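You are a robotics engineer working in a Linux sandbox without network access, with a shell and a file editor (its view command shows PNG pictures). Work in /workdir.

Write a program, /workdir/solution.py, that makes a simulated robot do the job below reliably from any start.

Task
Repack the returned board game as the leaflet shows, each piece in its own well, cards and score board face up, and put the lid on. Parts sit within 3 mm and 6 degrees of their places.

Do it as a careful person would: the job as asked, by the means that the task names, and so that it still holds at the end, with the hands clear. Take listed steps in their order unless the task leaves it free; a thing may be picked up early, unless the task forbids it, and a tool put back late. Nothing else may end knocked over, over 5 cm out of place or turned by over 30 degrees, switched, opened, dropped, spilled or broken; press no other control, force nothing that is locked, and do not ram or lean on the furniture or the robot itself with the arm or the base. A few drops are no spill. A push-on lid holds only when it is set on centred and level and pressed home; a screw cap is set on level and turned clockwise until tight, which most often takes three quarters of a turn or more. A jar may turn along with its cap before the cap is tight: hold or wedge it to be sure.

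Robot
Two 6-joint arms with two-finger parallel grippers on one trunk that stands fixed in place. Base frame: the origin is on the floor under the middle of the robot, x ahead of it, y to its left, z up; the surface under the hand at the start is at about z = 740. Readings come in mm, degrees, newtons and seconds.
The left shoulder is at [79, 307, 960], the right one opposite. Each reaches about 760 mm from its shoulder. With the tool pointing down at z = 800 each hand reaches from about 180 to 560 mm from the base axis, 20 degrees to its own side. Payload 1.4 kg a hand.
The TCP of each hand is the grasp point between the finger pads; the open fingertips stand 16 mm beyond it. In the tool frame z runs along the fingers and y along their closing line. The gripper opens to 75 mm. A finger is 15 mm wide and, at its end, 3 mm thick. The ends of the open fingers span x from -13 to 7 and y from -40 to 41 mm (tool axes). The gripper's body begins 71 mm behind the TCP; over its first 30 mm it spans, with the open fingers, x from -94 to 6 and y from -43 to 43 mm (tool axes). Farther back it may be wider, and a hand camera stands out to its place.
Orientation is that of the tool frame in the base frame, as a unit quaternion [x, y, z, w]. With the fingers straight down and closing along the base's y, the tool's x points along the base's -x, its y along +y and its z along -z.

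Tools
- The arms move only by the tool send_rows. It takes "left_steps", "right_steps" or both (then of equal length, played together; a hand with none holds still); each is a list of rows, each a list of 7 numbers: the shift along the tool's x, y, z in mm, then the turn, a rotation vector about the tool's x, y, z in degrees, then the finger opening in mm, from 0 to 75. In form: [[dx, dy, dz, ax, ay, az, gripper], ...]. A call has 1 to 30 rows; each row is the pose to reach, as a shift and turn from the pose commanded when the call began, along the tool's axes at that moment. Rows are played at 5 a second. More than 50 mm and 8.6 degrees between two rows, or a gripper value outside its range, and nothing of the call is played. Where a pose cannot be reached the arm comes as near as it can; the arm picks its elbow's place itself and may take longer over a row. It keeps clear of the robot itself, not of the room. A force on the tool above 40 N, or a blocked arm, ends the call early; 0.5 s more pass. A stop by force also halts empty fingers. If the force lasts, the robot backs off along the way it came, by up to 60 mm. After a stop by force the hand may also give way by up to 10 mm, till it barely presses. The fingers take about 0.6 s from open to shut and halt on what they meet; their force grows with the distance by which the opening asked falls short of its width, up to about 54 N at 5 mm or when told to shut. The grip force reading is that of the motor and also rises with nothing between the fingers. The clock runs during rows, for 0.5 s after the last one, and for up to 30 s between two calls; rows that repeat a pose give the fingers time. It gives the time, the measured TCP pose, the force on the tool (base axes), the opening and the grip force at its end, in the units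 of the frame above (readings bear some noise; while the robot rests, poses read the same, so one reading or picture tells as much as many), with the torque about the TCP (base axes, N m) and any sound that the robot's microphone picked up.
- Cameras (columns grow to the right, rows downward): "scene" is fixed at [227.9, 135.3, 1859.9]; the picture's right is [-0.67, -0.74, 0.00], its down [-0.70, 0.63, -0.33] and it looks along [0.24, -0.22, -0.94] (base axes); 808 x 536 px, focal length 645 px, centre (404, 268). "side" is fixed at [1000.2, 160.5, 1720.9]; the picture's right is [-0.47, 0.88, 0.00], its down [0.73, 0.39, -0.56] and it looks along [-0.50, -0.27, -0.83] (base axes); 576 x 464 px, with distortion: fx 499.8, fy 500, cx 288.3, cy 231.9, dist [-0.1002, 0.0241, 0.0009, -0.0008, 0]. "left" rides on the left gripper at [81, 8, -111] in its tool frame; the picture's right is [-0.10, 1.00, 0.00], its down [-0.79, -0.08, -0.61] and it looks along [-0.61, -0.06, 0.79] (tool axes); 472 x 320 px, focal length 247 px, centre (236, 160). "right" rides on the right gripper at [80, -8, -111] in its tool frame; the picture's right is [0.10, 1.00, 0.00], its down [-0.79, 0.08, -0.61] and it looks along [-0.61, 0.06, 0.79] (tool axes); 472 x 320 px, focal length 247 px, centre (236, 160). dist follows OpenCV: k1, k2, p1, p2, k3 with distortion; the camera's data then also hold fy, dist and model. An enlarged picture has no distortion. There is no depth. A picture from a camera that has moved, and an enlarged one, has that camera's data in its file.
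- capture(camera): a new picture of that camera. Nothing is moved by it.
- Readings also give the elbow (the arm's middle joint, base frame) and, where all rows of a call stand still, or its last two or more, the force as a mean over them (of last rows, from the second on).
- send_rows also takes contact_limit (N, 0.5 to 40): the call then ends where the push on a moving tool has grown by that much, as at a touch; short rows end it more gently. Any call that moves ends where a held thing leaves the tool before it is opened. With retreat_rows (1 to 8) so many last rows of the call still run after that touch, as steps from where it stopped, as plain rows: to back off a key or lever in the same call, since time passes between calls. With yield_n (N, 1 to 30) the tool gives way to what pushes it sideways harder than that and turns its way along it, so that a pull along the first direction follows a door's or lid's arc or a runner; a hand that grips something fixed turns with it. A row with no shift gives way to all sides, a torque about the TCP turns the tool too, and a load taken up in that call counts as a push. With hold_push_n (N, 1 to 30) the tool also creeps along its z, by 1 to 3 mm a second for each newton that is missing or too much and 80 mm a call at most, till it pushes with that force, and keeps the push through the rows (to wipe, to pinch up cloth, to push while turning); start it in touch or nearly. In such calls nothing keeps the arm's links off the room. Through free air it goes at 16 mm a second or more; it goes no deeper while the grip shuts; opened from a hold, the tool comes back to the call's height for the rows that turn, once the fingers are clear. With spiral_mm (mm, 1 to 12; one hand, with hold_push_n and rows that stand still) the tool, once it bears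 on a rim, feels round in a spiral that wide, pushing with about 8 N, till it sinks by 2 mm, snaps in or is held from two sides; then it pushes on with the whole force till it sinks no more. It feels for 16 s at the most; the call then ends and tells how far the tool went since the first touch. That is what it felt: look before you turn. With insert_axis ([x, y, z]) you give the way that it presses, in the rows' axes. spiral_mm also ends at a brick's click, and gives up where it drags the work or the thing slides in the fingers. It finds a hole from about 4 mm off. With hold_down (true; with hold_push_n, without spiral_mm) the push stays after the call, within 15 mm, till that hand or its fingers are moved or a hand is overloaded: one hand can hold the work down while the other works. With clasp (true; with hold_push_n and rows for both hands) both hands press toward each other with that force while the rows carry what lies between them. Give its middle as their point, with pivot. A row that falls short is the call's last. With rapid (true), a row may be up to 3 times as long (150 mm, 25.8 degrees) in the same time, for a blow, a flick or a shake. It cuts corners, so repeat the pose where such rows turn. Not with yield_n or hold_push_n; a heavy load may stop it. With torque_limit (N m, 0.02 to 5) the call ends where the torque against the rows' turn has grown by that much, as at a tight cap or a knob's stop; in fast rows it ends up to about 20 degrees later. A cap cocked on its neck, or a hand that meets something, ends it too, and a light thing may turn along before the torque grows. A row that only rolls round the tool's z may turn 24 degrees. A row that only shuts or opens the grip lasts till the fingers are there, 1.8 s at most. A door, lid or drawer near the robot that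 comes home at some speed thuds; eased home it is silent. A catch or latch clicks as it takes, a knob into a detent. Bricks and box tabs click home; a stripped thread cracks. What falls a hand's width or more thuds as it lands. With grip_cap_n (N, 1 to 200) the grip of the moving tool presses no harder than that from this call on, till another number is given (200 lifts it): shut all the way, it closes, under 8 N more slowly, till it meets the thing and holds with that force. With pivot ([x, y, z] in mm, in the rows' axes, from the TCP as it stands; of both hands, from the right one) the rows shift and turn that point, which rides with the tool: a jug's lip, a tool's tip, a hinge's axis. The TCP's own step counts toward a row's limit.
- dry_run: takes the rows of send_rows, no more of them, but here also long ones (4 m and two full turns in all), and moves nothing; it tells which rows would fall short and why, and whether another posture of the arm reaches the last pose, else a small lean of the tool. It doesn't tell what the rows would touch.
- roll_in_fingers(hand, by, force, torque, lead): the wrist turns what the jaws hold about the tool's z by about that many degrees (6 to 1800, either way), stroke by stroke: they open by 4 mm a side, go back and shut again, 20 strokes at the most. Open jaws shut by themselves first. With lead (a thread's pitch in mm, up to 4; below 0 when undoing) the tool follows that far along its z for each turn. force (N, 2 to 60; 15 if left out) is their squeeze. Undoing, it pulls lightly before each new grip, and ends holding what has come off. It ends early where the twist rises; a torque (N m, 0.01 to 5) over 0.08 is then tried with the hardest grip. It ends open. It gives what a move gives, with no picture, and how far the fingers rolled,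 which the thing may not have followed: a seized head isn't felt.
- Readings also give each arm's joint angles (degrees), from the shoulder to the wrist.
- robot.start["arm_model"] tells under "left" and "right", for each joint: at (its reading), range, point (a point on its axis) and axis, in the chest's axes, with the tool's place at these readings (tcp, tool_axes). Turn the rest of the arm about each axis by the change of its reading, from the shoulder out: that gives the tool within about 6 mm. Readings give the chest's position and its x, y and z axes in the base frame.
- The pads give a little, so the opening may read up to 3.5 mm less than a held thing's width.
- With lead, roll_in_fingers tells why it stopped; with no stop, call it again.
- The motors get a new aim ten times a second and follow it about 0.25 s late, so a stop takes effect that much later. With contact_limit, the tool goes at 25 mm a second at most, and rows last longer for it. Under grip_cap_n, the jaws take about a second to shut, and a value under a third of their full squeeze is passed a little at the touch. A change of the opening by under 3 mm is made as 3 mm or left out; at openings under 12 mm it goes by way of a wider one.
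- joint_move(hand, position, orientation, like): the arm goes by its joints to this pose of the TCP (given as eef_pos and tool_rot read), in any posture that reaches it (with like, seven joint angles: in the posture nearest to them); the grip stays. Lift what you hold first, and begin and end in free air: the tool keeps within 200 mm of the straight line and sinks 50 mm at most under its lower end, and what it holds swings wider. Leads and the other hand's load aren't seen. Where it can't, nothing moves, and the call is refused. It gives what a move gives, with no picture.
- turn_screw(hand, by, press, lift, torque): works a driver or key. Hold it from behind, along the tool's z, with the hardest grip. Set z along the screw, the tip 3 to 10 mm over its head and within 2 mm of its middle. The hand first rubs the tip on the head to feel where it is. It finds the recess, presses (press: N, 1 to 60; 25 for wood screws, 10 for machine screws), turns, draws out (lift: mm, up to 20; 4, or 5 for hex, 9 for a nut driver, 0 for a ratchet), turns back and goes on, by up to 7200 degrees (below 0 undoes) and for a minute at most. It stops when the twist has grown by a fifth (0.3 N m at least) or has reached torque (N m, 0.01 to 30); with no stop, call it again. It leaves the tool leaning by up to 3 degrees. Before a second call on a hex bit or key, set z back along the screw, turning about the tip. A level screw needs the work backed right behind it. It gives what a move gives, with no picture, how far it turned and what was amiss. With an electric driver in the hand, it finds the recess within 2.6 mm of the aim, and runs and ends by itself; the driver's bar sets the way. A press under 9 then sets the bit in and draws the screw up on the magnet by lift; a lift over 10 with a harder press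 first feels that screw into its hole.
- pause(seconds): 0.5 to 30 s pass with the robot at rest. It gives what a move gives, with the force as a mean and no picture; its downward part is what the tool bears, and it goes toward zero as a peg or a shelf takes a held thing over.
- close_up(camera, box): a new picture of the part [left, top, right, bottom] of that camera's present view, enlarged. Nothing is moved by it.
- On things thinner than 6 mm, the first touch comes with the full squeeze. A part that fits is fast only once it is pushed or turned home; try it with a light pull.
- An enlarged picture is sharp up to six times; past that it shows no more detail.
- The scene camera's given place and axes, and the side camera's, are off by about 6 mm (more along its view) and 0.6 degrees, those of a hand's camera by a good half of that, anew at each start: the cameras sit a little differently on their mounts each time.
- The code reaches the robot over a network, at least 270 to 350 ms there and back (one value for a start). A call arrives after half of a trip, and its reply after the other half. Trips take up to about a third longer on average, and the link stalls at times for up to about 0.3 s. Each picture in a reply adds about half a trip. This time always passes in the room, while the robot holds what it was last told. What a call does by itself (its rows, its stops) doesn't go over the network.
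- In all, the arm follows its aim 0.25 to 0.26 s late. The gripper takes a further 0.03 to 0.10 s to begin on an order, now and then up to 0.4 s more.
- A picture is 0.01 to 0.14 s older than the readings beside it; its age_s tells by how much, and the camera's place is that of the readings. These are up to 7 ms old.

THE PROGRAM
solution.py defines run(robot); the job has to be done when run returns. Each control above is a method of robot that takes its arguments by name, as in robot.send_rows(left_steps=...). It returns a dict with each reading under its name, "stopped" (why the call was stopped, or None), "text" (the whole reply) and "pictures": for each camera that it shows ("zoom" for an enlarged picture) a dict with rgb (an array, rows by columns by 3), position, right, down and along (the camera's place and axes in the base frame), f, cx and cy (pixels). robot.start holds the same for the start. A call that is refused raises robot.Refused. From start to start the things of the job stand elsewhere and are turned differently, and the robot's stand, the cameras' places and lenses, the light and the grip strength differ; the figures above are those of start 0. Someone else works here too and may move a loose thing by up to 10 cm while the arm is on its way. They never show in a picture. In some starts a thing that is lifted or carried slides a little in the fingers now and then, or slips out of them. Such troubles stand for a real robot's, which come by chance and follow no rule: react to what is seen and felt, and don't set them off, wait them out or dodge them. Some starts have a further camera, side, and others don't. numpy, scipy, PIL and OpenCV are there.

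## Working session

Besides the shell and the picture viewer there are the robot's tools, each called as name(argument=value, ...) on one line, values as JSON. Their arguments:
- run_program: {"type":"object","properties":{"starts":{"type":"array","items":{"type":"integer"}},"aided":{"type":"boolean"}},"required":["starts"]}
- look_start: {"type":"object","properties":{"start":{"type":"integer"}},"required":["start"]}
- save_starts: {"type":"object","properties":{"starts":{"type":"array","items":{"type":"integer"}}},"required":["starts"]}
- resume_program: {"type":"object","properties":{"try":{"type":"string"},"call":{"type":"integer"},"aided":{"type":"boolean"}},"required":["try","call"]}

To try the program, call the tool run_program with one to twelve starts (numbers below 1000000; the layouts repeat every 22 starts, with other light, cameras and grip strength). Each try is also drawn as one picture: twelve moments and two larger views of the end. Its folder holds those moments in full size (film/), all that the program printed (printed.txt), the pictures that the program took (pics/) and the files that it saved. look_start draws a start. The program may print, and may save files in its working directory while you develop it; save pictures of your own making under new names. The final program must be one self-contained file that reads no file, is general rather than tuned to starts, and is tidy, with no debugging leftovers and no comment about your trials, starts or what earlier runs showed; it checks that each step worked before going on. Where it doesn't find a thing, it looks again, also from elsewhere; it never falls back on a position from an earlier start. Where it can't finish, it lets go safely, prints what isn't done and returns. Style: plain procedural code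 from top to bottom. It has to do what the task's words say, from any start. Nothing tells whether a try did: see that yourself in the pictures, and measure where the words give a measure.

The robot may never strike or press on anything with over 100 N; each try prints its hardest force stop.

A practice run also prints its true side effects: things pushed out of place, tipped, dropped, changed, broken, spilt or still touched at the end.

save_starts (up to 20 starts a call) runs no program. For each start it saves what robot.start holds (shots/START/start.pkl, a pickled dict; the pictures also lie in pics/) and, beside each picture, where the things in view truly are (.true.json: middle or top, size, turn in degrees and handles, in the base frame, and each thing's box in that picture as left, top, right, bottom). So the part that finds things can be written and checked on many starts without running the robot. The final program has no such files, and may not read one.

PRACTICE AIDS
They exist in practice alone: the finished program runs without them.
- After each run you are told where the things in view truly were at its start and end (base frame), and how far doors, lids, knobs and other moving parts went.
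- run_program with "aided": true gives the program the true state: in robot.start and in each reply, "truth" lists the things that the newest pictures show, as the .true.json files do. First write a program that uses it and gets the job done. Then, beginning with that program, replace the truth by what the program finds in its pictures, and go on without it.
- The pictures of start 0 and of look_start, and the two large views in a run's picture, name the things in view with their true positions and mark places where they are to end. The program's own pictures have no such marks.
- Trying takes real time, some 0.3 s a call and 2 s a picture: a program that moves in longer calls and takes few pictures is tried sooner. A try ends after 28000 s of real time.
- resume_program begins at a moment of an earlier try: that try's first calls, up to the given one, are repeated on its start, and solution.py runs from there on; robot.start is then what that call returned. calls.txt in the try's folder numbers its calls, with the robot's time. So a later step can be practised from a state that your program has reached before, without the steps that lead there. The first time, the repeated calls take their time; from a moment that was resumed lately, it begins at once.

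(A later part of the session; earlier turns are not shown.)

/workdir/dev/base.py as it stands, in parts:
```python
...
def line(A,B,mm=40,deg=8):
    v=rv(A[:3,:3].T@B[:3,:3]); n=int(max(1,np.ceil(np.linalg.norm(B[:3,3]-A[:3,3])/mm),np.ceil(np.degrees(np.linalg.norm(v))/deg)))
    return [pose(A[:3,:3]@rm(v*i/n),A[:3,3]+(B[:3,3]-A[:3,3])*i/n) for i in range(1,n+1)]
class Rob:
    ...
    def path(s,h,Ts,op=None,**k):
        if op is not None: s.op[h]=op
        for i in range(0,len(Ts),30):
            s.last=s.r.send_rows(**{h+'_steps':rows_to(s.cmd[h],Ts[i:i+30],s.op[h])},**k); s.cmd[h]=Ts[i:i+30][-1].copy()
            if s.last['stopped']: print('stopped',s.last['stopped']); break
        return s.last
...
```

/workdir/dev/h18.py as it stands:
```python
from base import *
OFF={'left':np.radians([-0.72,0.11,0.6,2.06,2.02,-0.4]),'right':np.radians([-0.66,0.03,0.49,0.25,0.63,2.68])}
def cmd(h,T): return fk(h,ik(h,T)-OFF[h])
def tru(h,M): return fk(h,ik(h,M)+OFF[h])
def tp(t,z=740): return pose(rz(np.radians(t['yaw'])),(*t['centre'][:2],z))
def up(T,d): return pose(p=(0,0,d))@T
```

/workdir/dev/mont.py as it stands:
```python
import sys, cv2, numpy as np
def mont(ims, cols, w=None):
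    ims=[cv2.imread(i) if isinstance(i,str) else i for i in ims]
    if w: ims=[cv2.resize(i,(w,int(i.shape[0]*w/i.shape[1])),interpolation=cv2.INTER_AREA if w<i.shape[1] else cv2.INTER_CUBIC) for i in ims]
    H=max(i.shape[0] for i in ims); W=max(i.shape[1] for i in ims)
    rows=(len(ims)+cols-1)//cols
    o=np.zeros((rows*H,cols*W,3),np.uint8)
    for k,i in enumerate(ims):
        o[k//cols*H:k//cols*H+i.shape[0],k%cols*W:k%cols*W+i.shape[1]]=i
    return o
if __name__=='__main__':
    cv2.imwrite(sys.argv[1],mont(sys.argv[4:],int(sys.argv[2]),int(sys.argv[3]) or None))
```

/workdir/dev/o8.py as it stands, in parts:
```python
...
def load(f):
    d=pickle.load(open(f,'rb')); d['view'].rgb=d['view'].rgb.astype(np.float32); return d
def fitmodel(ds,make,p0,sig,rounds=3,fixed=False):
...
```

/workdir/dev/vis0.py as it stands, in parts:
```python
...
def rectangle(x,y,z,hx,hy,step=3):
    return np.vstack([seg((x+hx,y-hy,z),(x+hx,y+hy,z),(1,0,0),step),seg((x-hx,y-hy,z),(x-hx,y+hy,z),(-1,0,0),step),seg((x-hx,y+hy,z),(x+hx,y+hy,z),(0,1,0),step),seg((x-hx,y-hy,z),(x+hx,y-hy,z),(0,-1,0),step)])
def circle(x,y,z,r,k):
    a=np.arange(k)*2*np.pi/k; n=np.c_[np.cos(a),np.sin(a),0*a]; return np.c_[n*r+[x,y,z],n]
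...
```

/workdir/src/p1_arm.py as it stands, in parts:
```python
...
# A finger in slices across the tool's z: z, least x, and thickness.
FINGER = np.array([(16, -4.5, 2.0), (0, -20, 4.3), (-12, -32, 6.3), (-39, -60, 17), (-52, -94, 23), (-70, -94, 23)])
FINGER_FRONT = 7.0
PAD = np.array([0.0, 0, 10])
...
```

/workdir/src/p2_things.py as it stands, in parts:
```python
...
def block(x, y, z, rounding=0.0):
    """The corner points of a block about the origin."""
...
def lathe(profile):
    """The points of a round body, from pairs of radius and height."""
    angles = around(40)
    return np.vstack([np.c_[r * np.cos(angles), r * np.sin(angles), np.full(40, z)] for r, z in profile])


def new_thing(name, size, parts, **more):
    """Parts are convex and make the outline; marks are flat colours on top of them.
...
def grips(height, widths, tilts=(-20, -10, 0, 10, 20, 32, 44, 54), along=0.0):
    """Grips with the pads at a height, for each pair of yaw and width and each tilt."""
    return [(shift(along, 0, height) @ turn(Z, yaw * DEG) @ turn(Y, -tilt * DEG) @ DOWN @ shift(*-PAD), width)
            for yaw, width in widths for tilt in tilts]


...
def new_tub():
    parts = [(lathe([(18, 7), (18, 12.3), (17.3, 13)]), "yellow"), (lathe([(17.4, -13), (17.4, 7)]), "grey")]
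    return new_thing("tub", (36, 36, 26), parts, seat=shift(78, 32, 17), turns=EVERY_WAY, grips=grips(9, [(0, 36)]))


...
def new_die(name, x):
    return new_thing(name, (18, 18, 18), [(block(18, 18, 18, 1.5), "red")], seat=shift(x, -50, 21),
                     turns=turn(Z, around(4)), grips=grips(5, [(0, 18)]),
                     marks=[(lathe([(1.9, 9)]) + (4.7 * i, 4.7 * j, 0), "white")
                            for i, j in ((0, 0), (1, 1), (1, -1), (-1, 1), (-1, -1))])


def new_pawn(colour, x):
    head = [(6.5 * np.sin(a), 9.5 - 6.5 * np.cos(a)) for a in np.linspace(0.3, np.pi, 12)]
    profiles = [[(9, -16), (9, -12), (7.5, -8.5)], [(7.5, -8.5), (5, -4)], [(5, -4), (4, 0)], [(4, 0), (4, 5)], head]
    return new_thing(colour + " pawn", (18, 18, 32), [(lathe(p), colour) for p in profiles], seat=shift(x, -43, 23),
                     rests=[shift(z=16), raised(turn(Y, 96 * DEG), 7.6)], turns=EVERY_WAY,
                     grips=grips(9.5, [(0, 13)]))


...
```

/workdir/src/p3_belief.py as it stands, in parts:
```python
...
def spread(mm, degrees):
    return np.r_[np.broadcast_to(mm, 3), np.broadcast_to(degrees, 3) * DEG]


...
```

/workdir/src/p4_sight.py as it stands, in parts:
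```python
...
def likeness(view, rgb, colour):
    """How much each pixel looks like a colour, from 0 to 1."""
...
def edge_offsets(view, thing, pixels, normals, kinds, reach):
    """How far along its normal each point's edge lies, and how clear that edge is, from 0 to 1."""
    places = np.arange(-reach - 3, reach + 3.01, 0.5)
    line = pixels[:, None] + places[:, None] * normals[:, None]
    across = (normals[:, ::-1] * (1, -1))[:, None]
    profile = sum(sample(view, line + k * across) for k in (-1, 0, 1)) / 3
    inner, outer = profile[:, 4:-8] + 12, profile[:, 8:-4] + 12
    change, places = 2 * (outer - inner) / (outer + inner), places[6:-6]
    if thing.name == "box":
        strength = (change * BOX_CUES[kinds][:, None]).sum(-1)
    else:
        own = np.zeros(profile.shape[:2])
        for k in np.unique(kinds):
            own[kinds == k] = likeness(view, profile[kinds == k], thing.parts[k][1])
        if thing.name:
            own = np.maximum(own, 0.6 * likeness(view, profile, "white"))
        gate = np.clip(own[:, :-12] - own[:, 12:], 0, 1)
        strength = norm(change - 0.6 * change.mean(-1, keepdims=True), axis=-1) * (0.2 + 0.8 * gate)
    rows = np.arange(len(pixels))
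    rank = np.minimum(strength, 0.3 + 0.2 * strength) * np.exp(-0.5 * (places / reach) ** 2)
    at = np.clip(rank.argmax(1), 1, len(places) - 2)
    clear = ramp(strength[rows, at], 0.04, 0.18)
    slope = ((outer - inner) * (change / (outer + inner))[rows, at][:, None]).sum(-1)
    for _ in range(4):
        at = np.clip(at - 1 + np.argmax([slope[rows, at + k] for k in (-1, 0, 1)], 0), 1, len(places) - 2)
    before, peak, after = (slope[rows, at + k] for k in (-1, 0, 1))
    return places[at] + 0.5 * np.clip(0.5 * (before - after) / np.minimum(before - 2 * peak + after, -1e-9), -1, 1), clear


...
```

View /workdir/v/a.png

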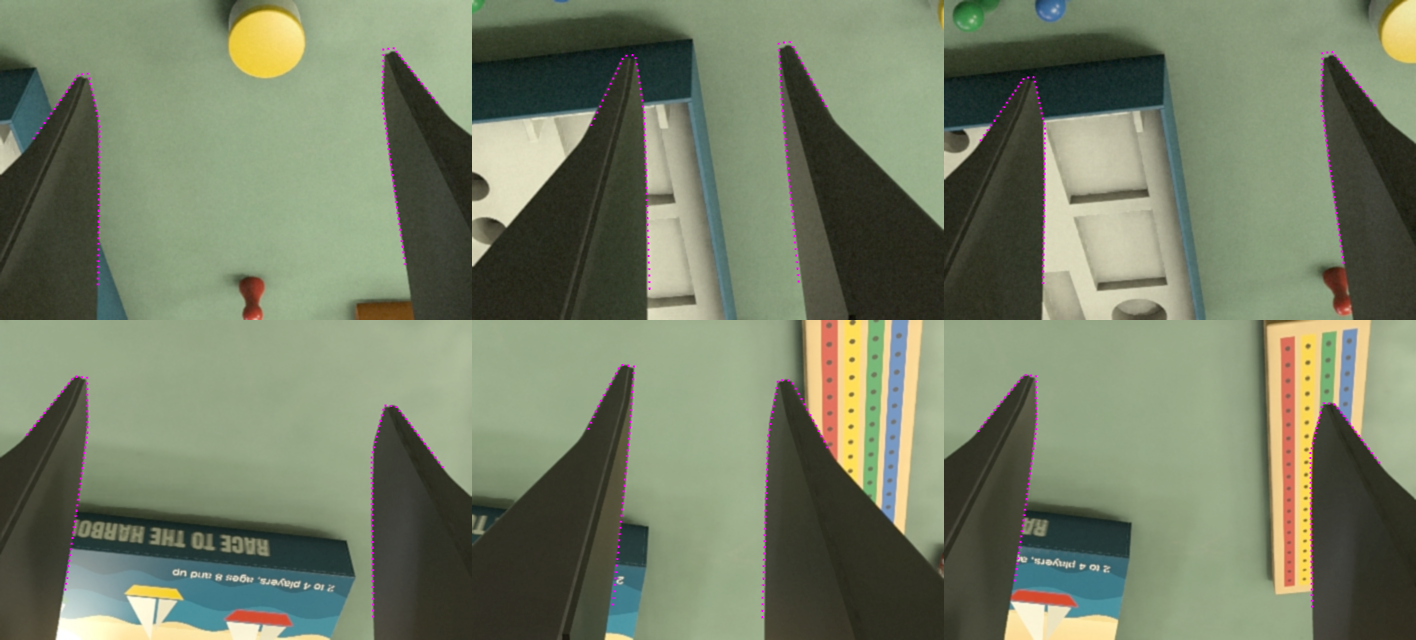

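```bash
cd /workdir; cat > dev/o9.py <<'E'
import sys; sys.path[:0]=['/workdir','/workdir/dev']
import o8; from o8 import *
o8.spread=lambda a,b: spread(a,b) if a==1 else spread(1.5,.02)
R='runs/017_start11/dbg/00%d.pkl'
def fing(p,d):
    h=d['view'].camera; o=d['width'][h]+p[4]
    def piece(sl,side): return np.array([(x,side*(o/2+y),z) for z,f,b,t in sl for x in (b,f) for y in (0,t)])
    tip=[(16,p[0],-4.5,p[1]),(0,7,p[2],p[3]),(-12,7,p[5],p[6]),(-39,7,-60,17)]
    return new_thing(None,(40,40,40),[(piece(tip[:3],s),'dark') for s in (1,-1)]+[(piece(tip[2:],s),None) for s in (1,-1)])
ims=[]
for ks in ((39,40,41),(43,44,45)):
    ds=[load(R%k) for k in ks]
    for d in ds: d['pose']=ds[-1]['pose']
    p,a,T=fitmodel(ds,fing,[5,2,-20,4.3,0,-32,6.3],np.array([2,1,2,1,.5,2,1]),3,True); ims+=a[1:]; print(inv(T[0])[:3,3],inv(ds[0]['pose'])[:3,3])
cv2.imwrite('v/a.png',mont([cv2.resize(i[20:180],None,fx=1.5,fy=1.5) for i in ims],2))
E
python dev/o9.py
```

```text
[  6.04   2.94 -18.65   4.3    0.19 -25.17   7.18] 0.17
[  6.07   2.94 -18.54   4.3    0.16 -25.37   7.21] 0.17
[  6.15   2.91 -18.52   4.3    0.16 -25.34   7.22] 0.18
[  81.95    6.58 -112.51] [  80.85    6.56 -112.5 ]
[  6.62   2.79 -18.6    4.29   0.22 -25.45   7.45] 0.14
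[  6.67   2.78 -18.49   4.3    0.2  -25.75   7.5 ] 0.12
[  6.71   2.75 -18.44   4.3    0.18 -25.86   7.51] 0.11
[  75.96  -10.08 -106.94] [  74.65  -10.   -106.99]
```

View /workdir/v/a.png

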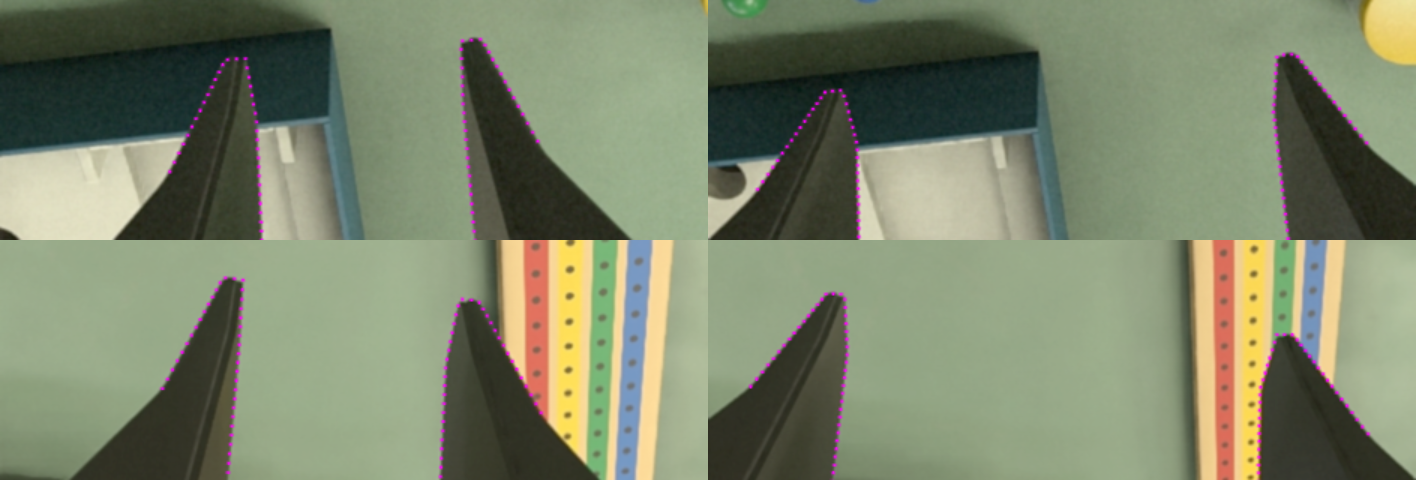

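```bash
cd /workdir; python - <<'E'
def rep(p,*pairs):
    s=open(p).read()
    for a,b in zip(pairs[::2],pairs[1::2]):
        assert a in s,(p,a); s=s.replace(a,b)
    open(p,'w').write(s)
open('dev/rep.py','w').write('''def rep(p,*pairs):
    s=open(p).read()
    for a,b in zip(pairs[::2],pairs[1::2]):
        assert a in s,(p,a); s=s.replace(a,b)
    open(p,'w').write(s)
def cut(p,a,b,new):
    s=open(p).read(); i=s.index(a); j=s.index(b,i) if b else len(s); open(p,'w').write(s[:i]+new+s[j:])
''')
rep('src/p1_arm.py','(16, -4.5, 2.0), (0, -20, 4.3), (-12, -32, 6.3)','(16, -4.5, 2.9), (0, -18.5, 5.4), (-12, -25.6, 7.4)','FINGER_FRONT = 7.0','FINGER_FRONT = 6.5')
rep('src/p2_things.py','''[(lathe([(18, 7), (18, 12.3), (17.3, 13)]), "yellow"), (lathe([(17.4, -13), (17.4, 7)]), "grey")]''','''[(lathe([(18, 5.6), (18, 11.8), (16.8, 13)]), "yellow"), (lathe([(17, -13), (17.8, -12), (17.8, 5.6)]), "grey")]''',
'block(18, 18, 18, 1.5)','block(18, 18, 18, 1.7)',
'(6.5 * np.sin(a), 9.5 - 6.5 * np.cos(a))','(7 * np.sin(a), 8.6 - 7.4 * np.cos(a))',
'[[(9, -16), (9, -12), (7.5, -8.5)], [(7.5, -8.5), (5, -4)], [(5, -4), (4, 0)], [(4, 0), (4, 5)], head]','[[(8.8, -16), (9, -12), (8.4, -10.5), (6.4, -7)], [(6.4, -7), (5.1, -3)], [(5.1, -3), (4.4, 4)], head]',
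'grips(9.5, [(0, 13)])','grips(9, [(0, 14)])')
rep('src/p4_sight.py','''        if thing.name:
            own = np.maximum(own, 0.6 * likeness(view, profile, "white"))
''','''        for colour in {colour for _, colour in thing.marks} | ({"white"} if thing.name else set()):
            own = np.maximum(own, 0.6 * likeness(view, profile, colour))
''')
E
cat dev/plot.py; python dev/plot.py
```

```text
import numpy as np, cv2
COL=[(0,0,220),(0,160,0),(220,0,0),(0,170,220),(200,0,200),(180,180,0),(0,0,0)]
def plot(Y,title='',w=400,h=230,lim=None,X=None):
    Y=np.asarray(Y,float); Y=Y.reshape(len(Y),-1); im=np.full((h,w,3),255,np.uint8)
    lo,hi=lim or (np.nanmin(Y),np.nanmax(Y)); X=np.arange(len(Y)) if X is None else np.asarray(X,float)
    fx=lambda x:(30+(x-X.min())/(np.ptp(X)+1e-9)*(w-40)); fy=lambda y:h-10-(y-lo)/(hi-lo+1e-9)*(h-30)
    st=10**np.floor(np.log10((hi-lo)/2.5+1e-9)); st*=2 if (hi-lo)/st>12 else 1
    for y in np.arange(np.ceil(lo/st),hi/st)*st:
        cv2.line(im,(30,int(fy(y))),(w,int(fy(y))),(225,225,225)); cv2.putText(im,'%g'%round(y,3),(0,int(fy(y))+3),0,.33,(0,0,0))
    for k in range(Y.shape[1]):
        P=np.c_[fx(X),fy(Y[:,k])].astype(np.int32); cv2.polylines(im,[P],False,COL[k%7],1,cv2.LINE_AA)
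        for p in P: cv2.circle(im,tuple(p),1,COL[k%7],-1)
    cv2.putText(im,title,(35,14),0,.45,(0,0,0)); return im
```

```bash
cd /workdir; cat > dev/lay.py <<'E'
import sys,pickle; sys.path[:0]=['/workdir/dev']
import numpy as np,cv2
from mont import mont
LAY=pickle.load(open('/workdir/dev/layouts.pkl','rb'))
C={'box':(120,60,0),'pawn':(0,150,0),'die':(0,0,220),'timer':(0,0,0),'tub':(0,190,230),'pack':(200,0,200),'board':(60,120,180),'lid':(200,160,0)}
def px(p): return (int(140-p[1]*.24),int(190-(p[0]-100)*.24))
def draw(L,title):
    im=np.full((195,290,3),255,np.uint8); cv2.rectangle(im,(0,0),(289,194),(0,0,0))
    for s in (1,-1): cv2.circle(im,px((60,300*s)),int(520*.24),(220,220,220))
    cv2.rectangle(im,px((245,110)),px((395,-110)),(200,200,255)); cv2.line(im,px((725,226)),px((725,-226)),(150,150,150))
    for t in L:
        k=t['name'].split()[-1]
        if k not in C: continue
        a=np.radians(t['yaw']); R=np.array([[np.cos(a),-np.sin(a)],[np.sin(a),np.cos(a)]]); h=np.array(t['size'][:2])/2
        P=[px(R@(h*s)+t['centre'][:2]) for s in ((1,1),(1,-1),(-1,-1),(-1,1))]; cv2.polylines(im,[np.array(P)],True,C[k],1,cv2.LINE_AA)
        if k in('box','lid'): cv2.line(im,px(t['centre']),px(R@(0,60)+t['centre'][:2]),C[k])
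    cv2.putText(im,title,(4,14),0,.45,(0,0,0)); return im
if __name__=='__main__': cv2.imwrite('/workdir/v/a.png',mont([draw(LAY[s],str(s)) for s in range(22)],5))
E
python dev/lay.py
```

```text
(no output)
```

View /workdir/v/a.png

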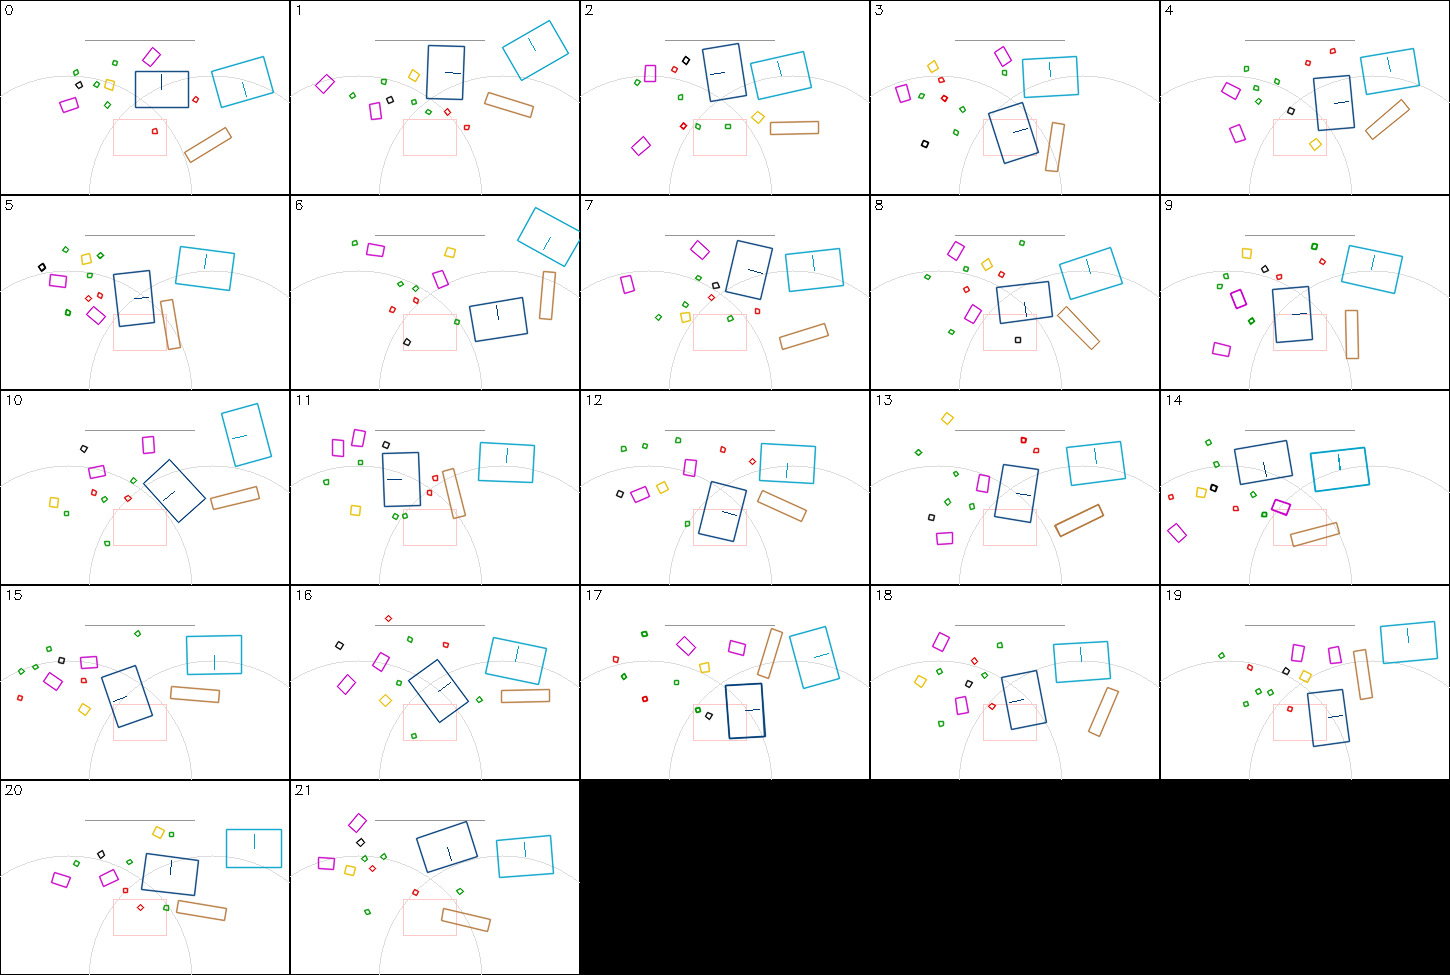

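```bash
cd /workdir; cat dev/exp_clasp.py | cut -c1-260
```

```text
import sys; sys.path.insert(0,'/workdir/dev')
from h18 import *
def run(robot):
    R=Rob(robot); f=open('log.txt','w'); pics=[]
    def st(tag,*names):
        r=robot.capture(camera='scene')
        print(tag,[(t['centre'],t['yaw'],t['tilt']) for n in names for t in truth(r,n)],[((tru(h,reading(R.last,h))@[1,-SIDE[h]*39.5,16,1])[:3],R.last[h+'_wrist_force']) for h in SIDE],file=f,flush=True); return r
    for h in SIDE: R.jm(h,park(h))
    r=st('start','box','lid'); B=tp(truth(r,'box')[0]); L=tp(truth(r,'lid')[0])
    h='right'
    G=pose(DOWN,(0,-74,48))
    R.jm(h,cmd(h,up(B@G,60))); R.go(h,cmd(h,up(B@G,60)),24,hold=3); R.go(h,cmd(h,B@G),mm=15,hold=2); R.go(h,R.cmd[h],0,hold=5)
    B2=pose(rz(np.radians(90)),(280,-100,740))
    R.path(h,[cmd(h,T@G) for T in line(B,B2,6,3)]+[cmd(h,B2@G)]*3)
    R.go(h,R.cmd[h],24,hold=4); R.go(h,cmd(h,up(B2@G,70)),mm=15,hold=1); st('rel','box')
    T=pose(rz(0.)@ry(-.2)@DOWN,(560,-290,772+16))
    R.go(h,cmd(h,up(T,70)),75,hold=2); R.go(h,cmd(h,up(T,-12)),mm=10,hold=2)
    T2=pose(T[:3,:3],(450,-140,788)); R.path(h,[cmd(h,up(t,-12)) for t in line(T,T2,6)]+[cmd(h,up(T2,-12))]*2)
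    R.go(h,cmd(h,up(T2,60)),mm=15,hold=1); R.jm(h,park(h)); r=st('up','lid','box')
    L=tp(truth(r,'lid')[0]); B=tp(truth(r,'box')[0])
    if L[1,0]<0: L=L@pose(rz(np.pi))
    def grip(h,gap):
        s=SIDE[h]; Rm=ry(np.radians(10*s))@rz(-np.pi/2)@ry(np.radians(-12))@DOWN
        return pose(Rm,np.array([s*(113+gap),0,23])-Rm@[1,-s*39.5,16])
    print([np.degrees(ik(h,L@grip(h,0))) if ik(h,L@grip(h,0)) is not None else None for h in SIDE],file=f,flush=True)
    print([np.degrees(ik(h,B@grip(h,0))) if ik(h,B@grip(h,0)) is not None else None for h in SIDE],file=f,flush=True)
    for h in SIDE:
        R.jm(h,cmd(h,up(L@grip(h,15),70))); R.go(h,cmd(h,L@grip(h,15)),mm=15,hold=1)
    def both(Ls,gaps,**k):
        Ts={h:[cmd(h,l@grip(h,g)) for l,g in zip(Ls,gaps)] for h in SIDE}
        R.last=robot.send_rows(**{h+'_steps':rows_to(R.cmd[h],Ts[h],R.op[h]) for h in SIDE},**k)
        for h in SIDE: R.cmd[h]=Ts[h][-1]
        if R.last['stopped']: print(R.last['stopped'],file=f)
    def snap():
        for h in SIDE: pics.append(R.pic(h))
    g=-15
    both([L]*14,list(np.linspace(15,g,12))+[g]*2); st('clasp','lid'); snap()
    Ls=line(L,up(L,85),6); both(Ls+Ls[-1:]*2,[g]*30); st('lift','lid')
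    L2=up(B,80); Ls=line(up(L,85),L2,10,2); both(Ls+Ls[-1:]*3,[g]*30); r=st('over','lid','box'); snap()
    for k in range(3):
        t=truth(r,'lid')[0]; d=B[:3,3]-t['centre']; d[2]=740+16+54-t['centre'][2]; a=(np.degrees(np.arctan2(B[1,0],B[0,0]))-t['yaw']+90)%180-90
        L3=pose(rz(np.radians(a))@L2[:3,:3],L2[:3,3]+d)
        hi=up(L3,12)
        both(line(L2,hi,5)+line(hi,L3,2)+[L3]*3,[g]*30); L2=L3; r=st('fix','lid','box')
    snap()
    L3=up(L2,-20); both(line(L2,L3,1.5)+[L3]*3,[g]*30); L2=L3; st('down','lid','box'); snap()
    L3=up(L2,-16); both(line(L2,L3,1.5)+[L3]*3,[g]*30); L2=L3; st('down','lid','box'); snap()
    both([L2]*8,np.linspace(g,15,8)); st('open','lid','box')
    for h in SIDE: R.go(h,up(R.cmd[h],80))
    st('end','lid','box')
    pickle.dump(pics,open('data.pkl','wb'))
```

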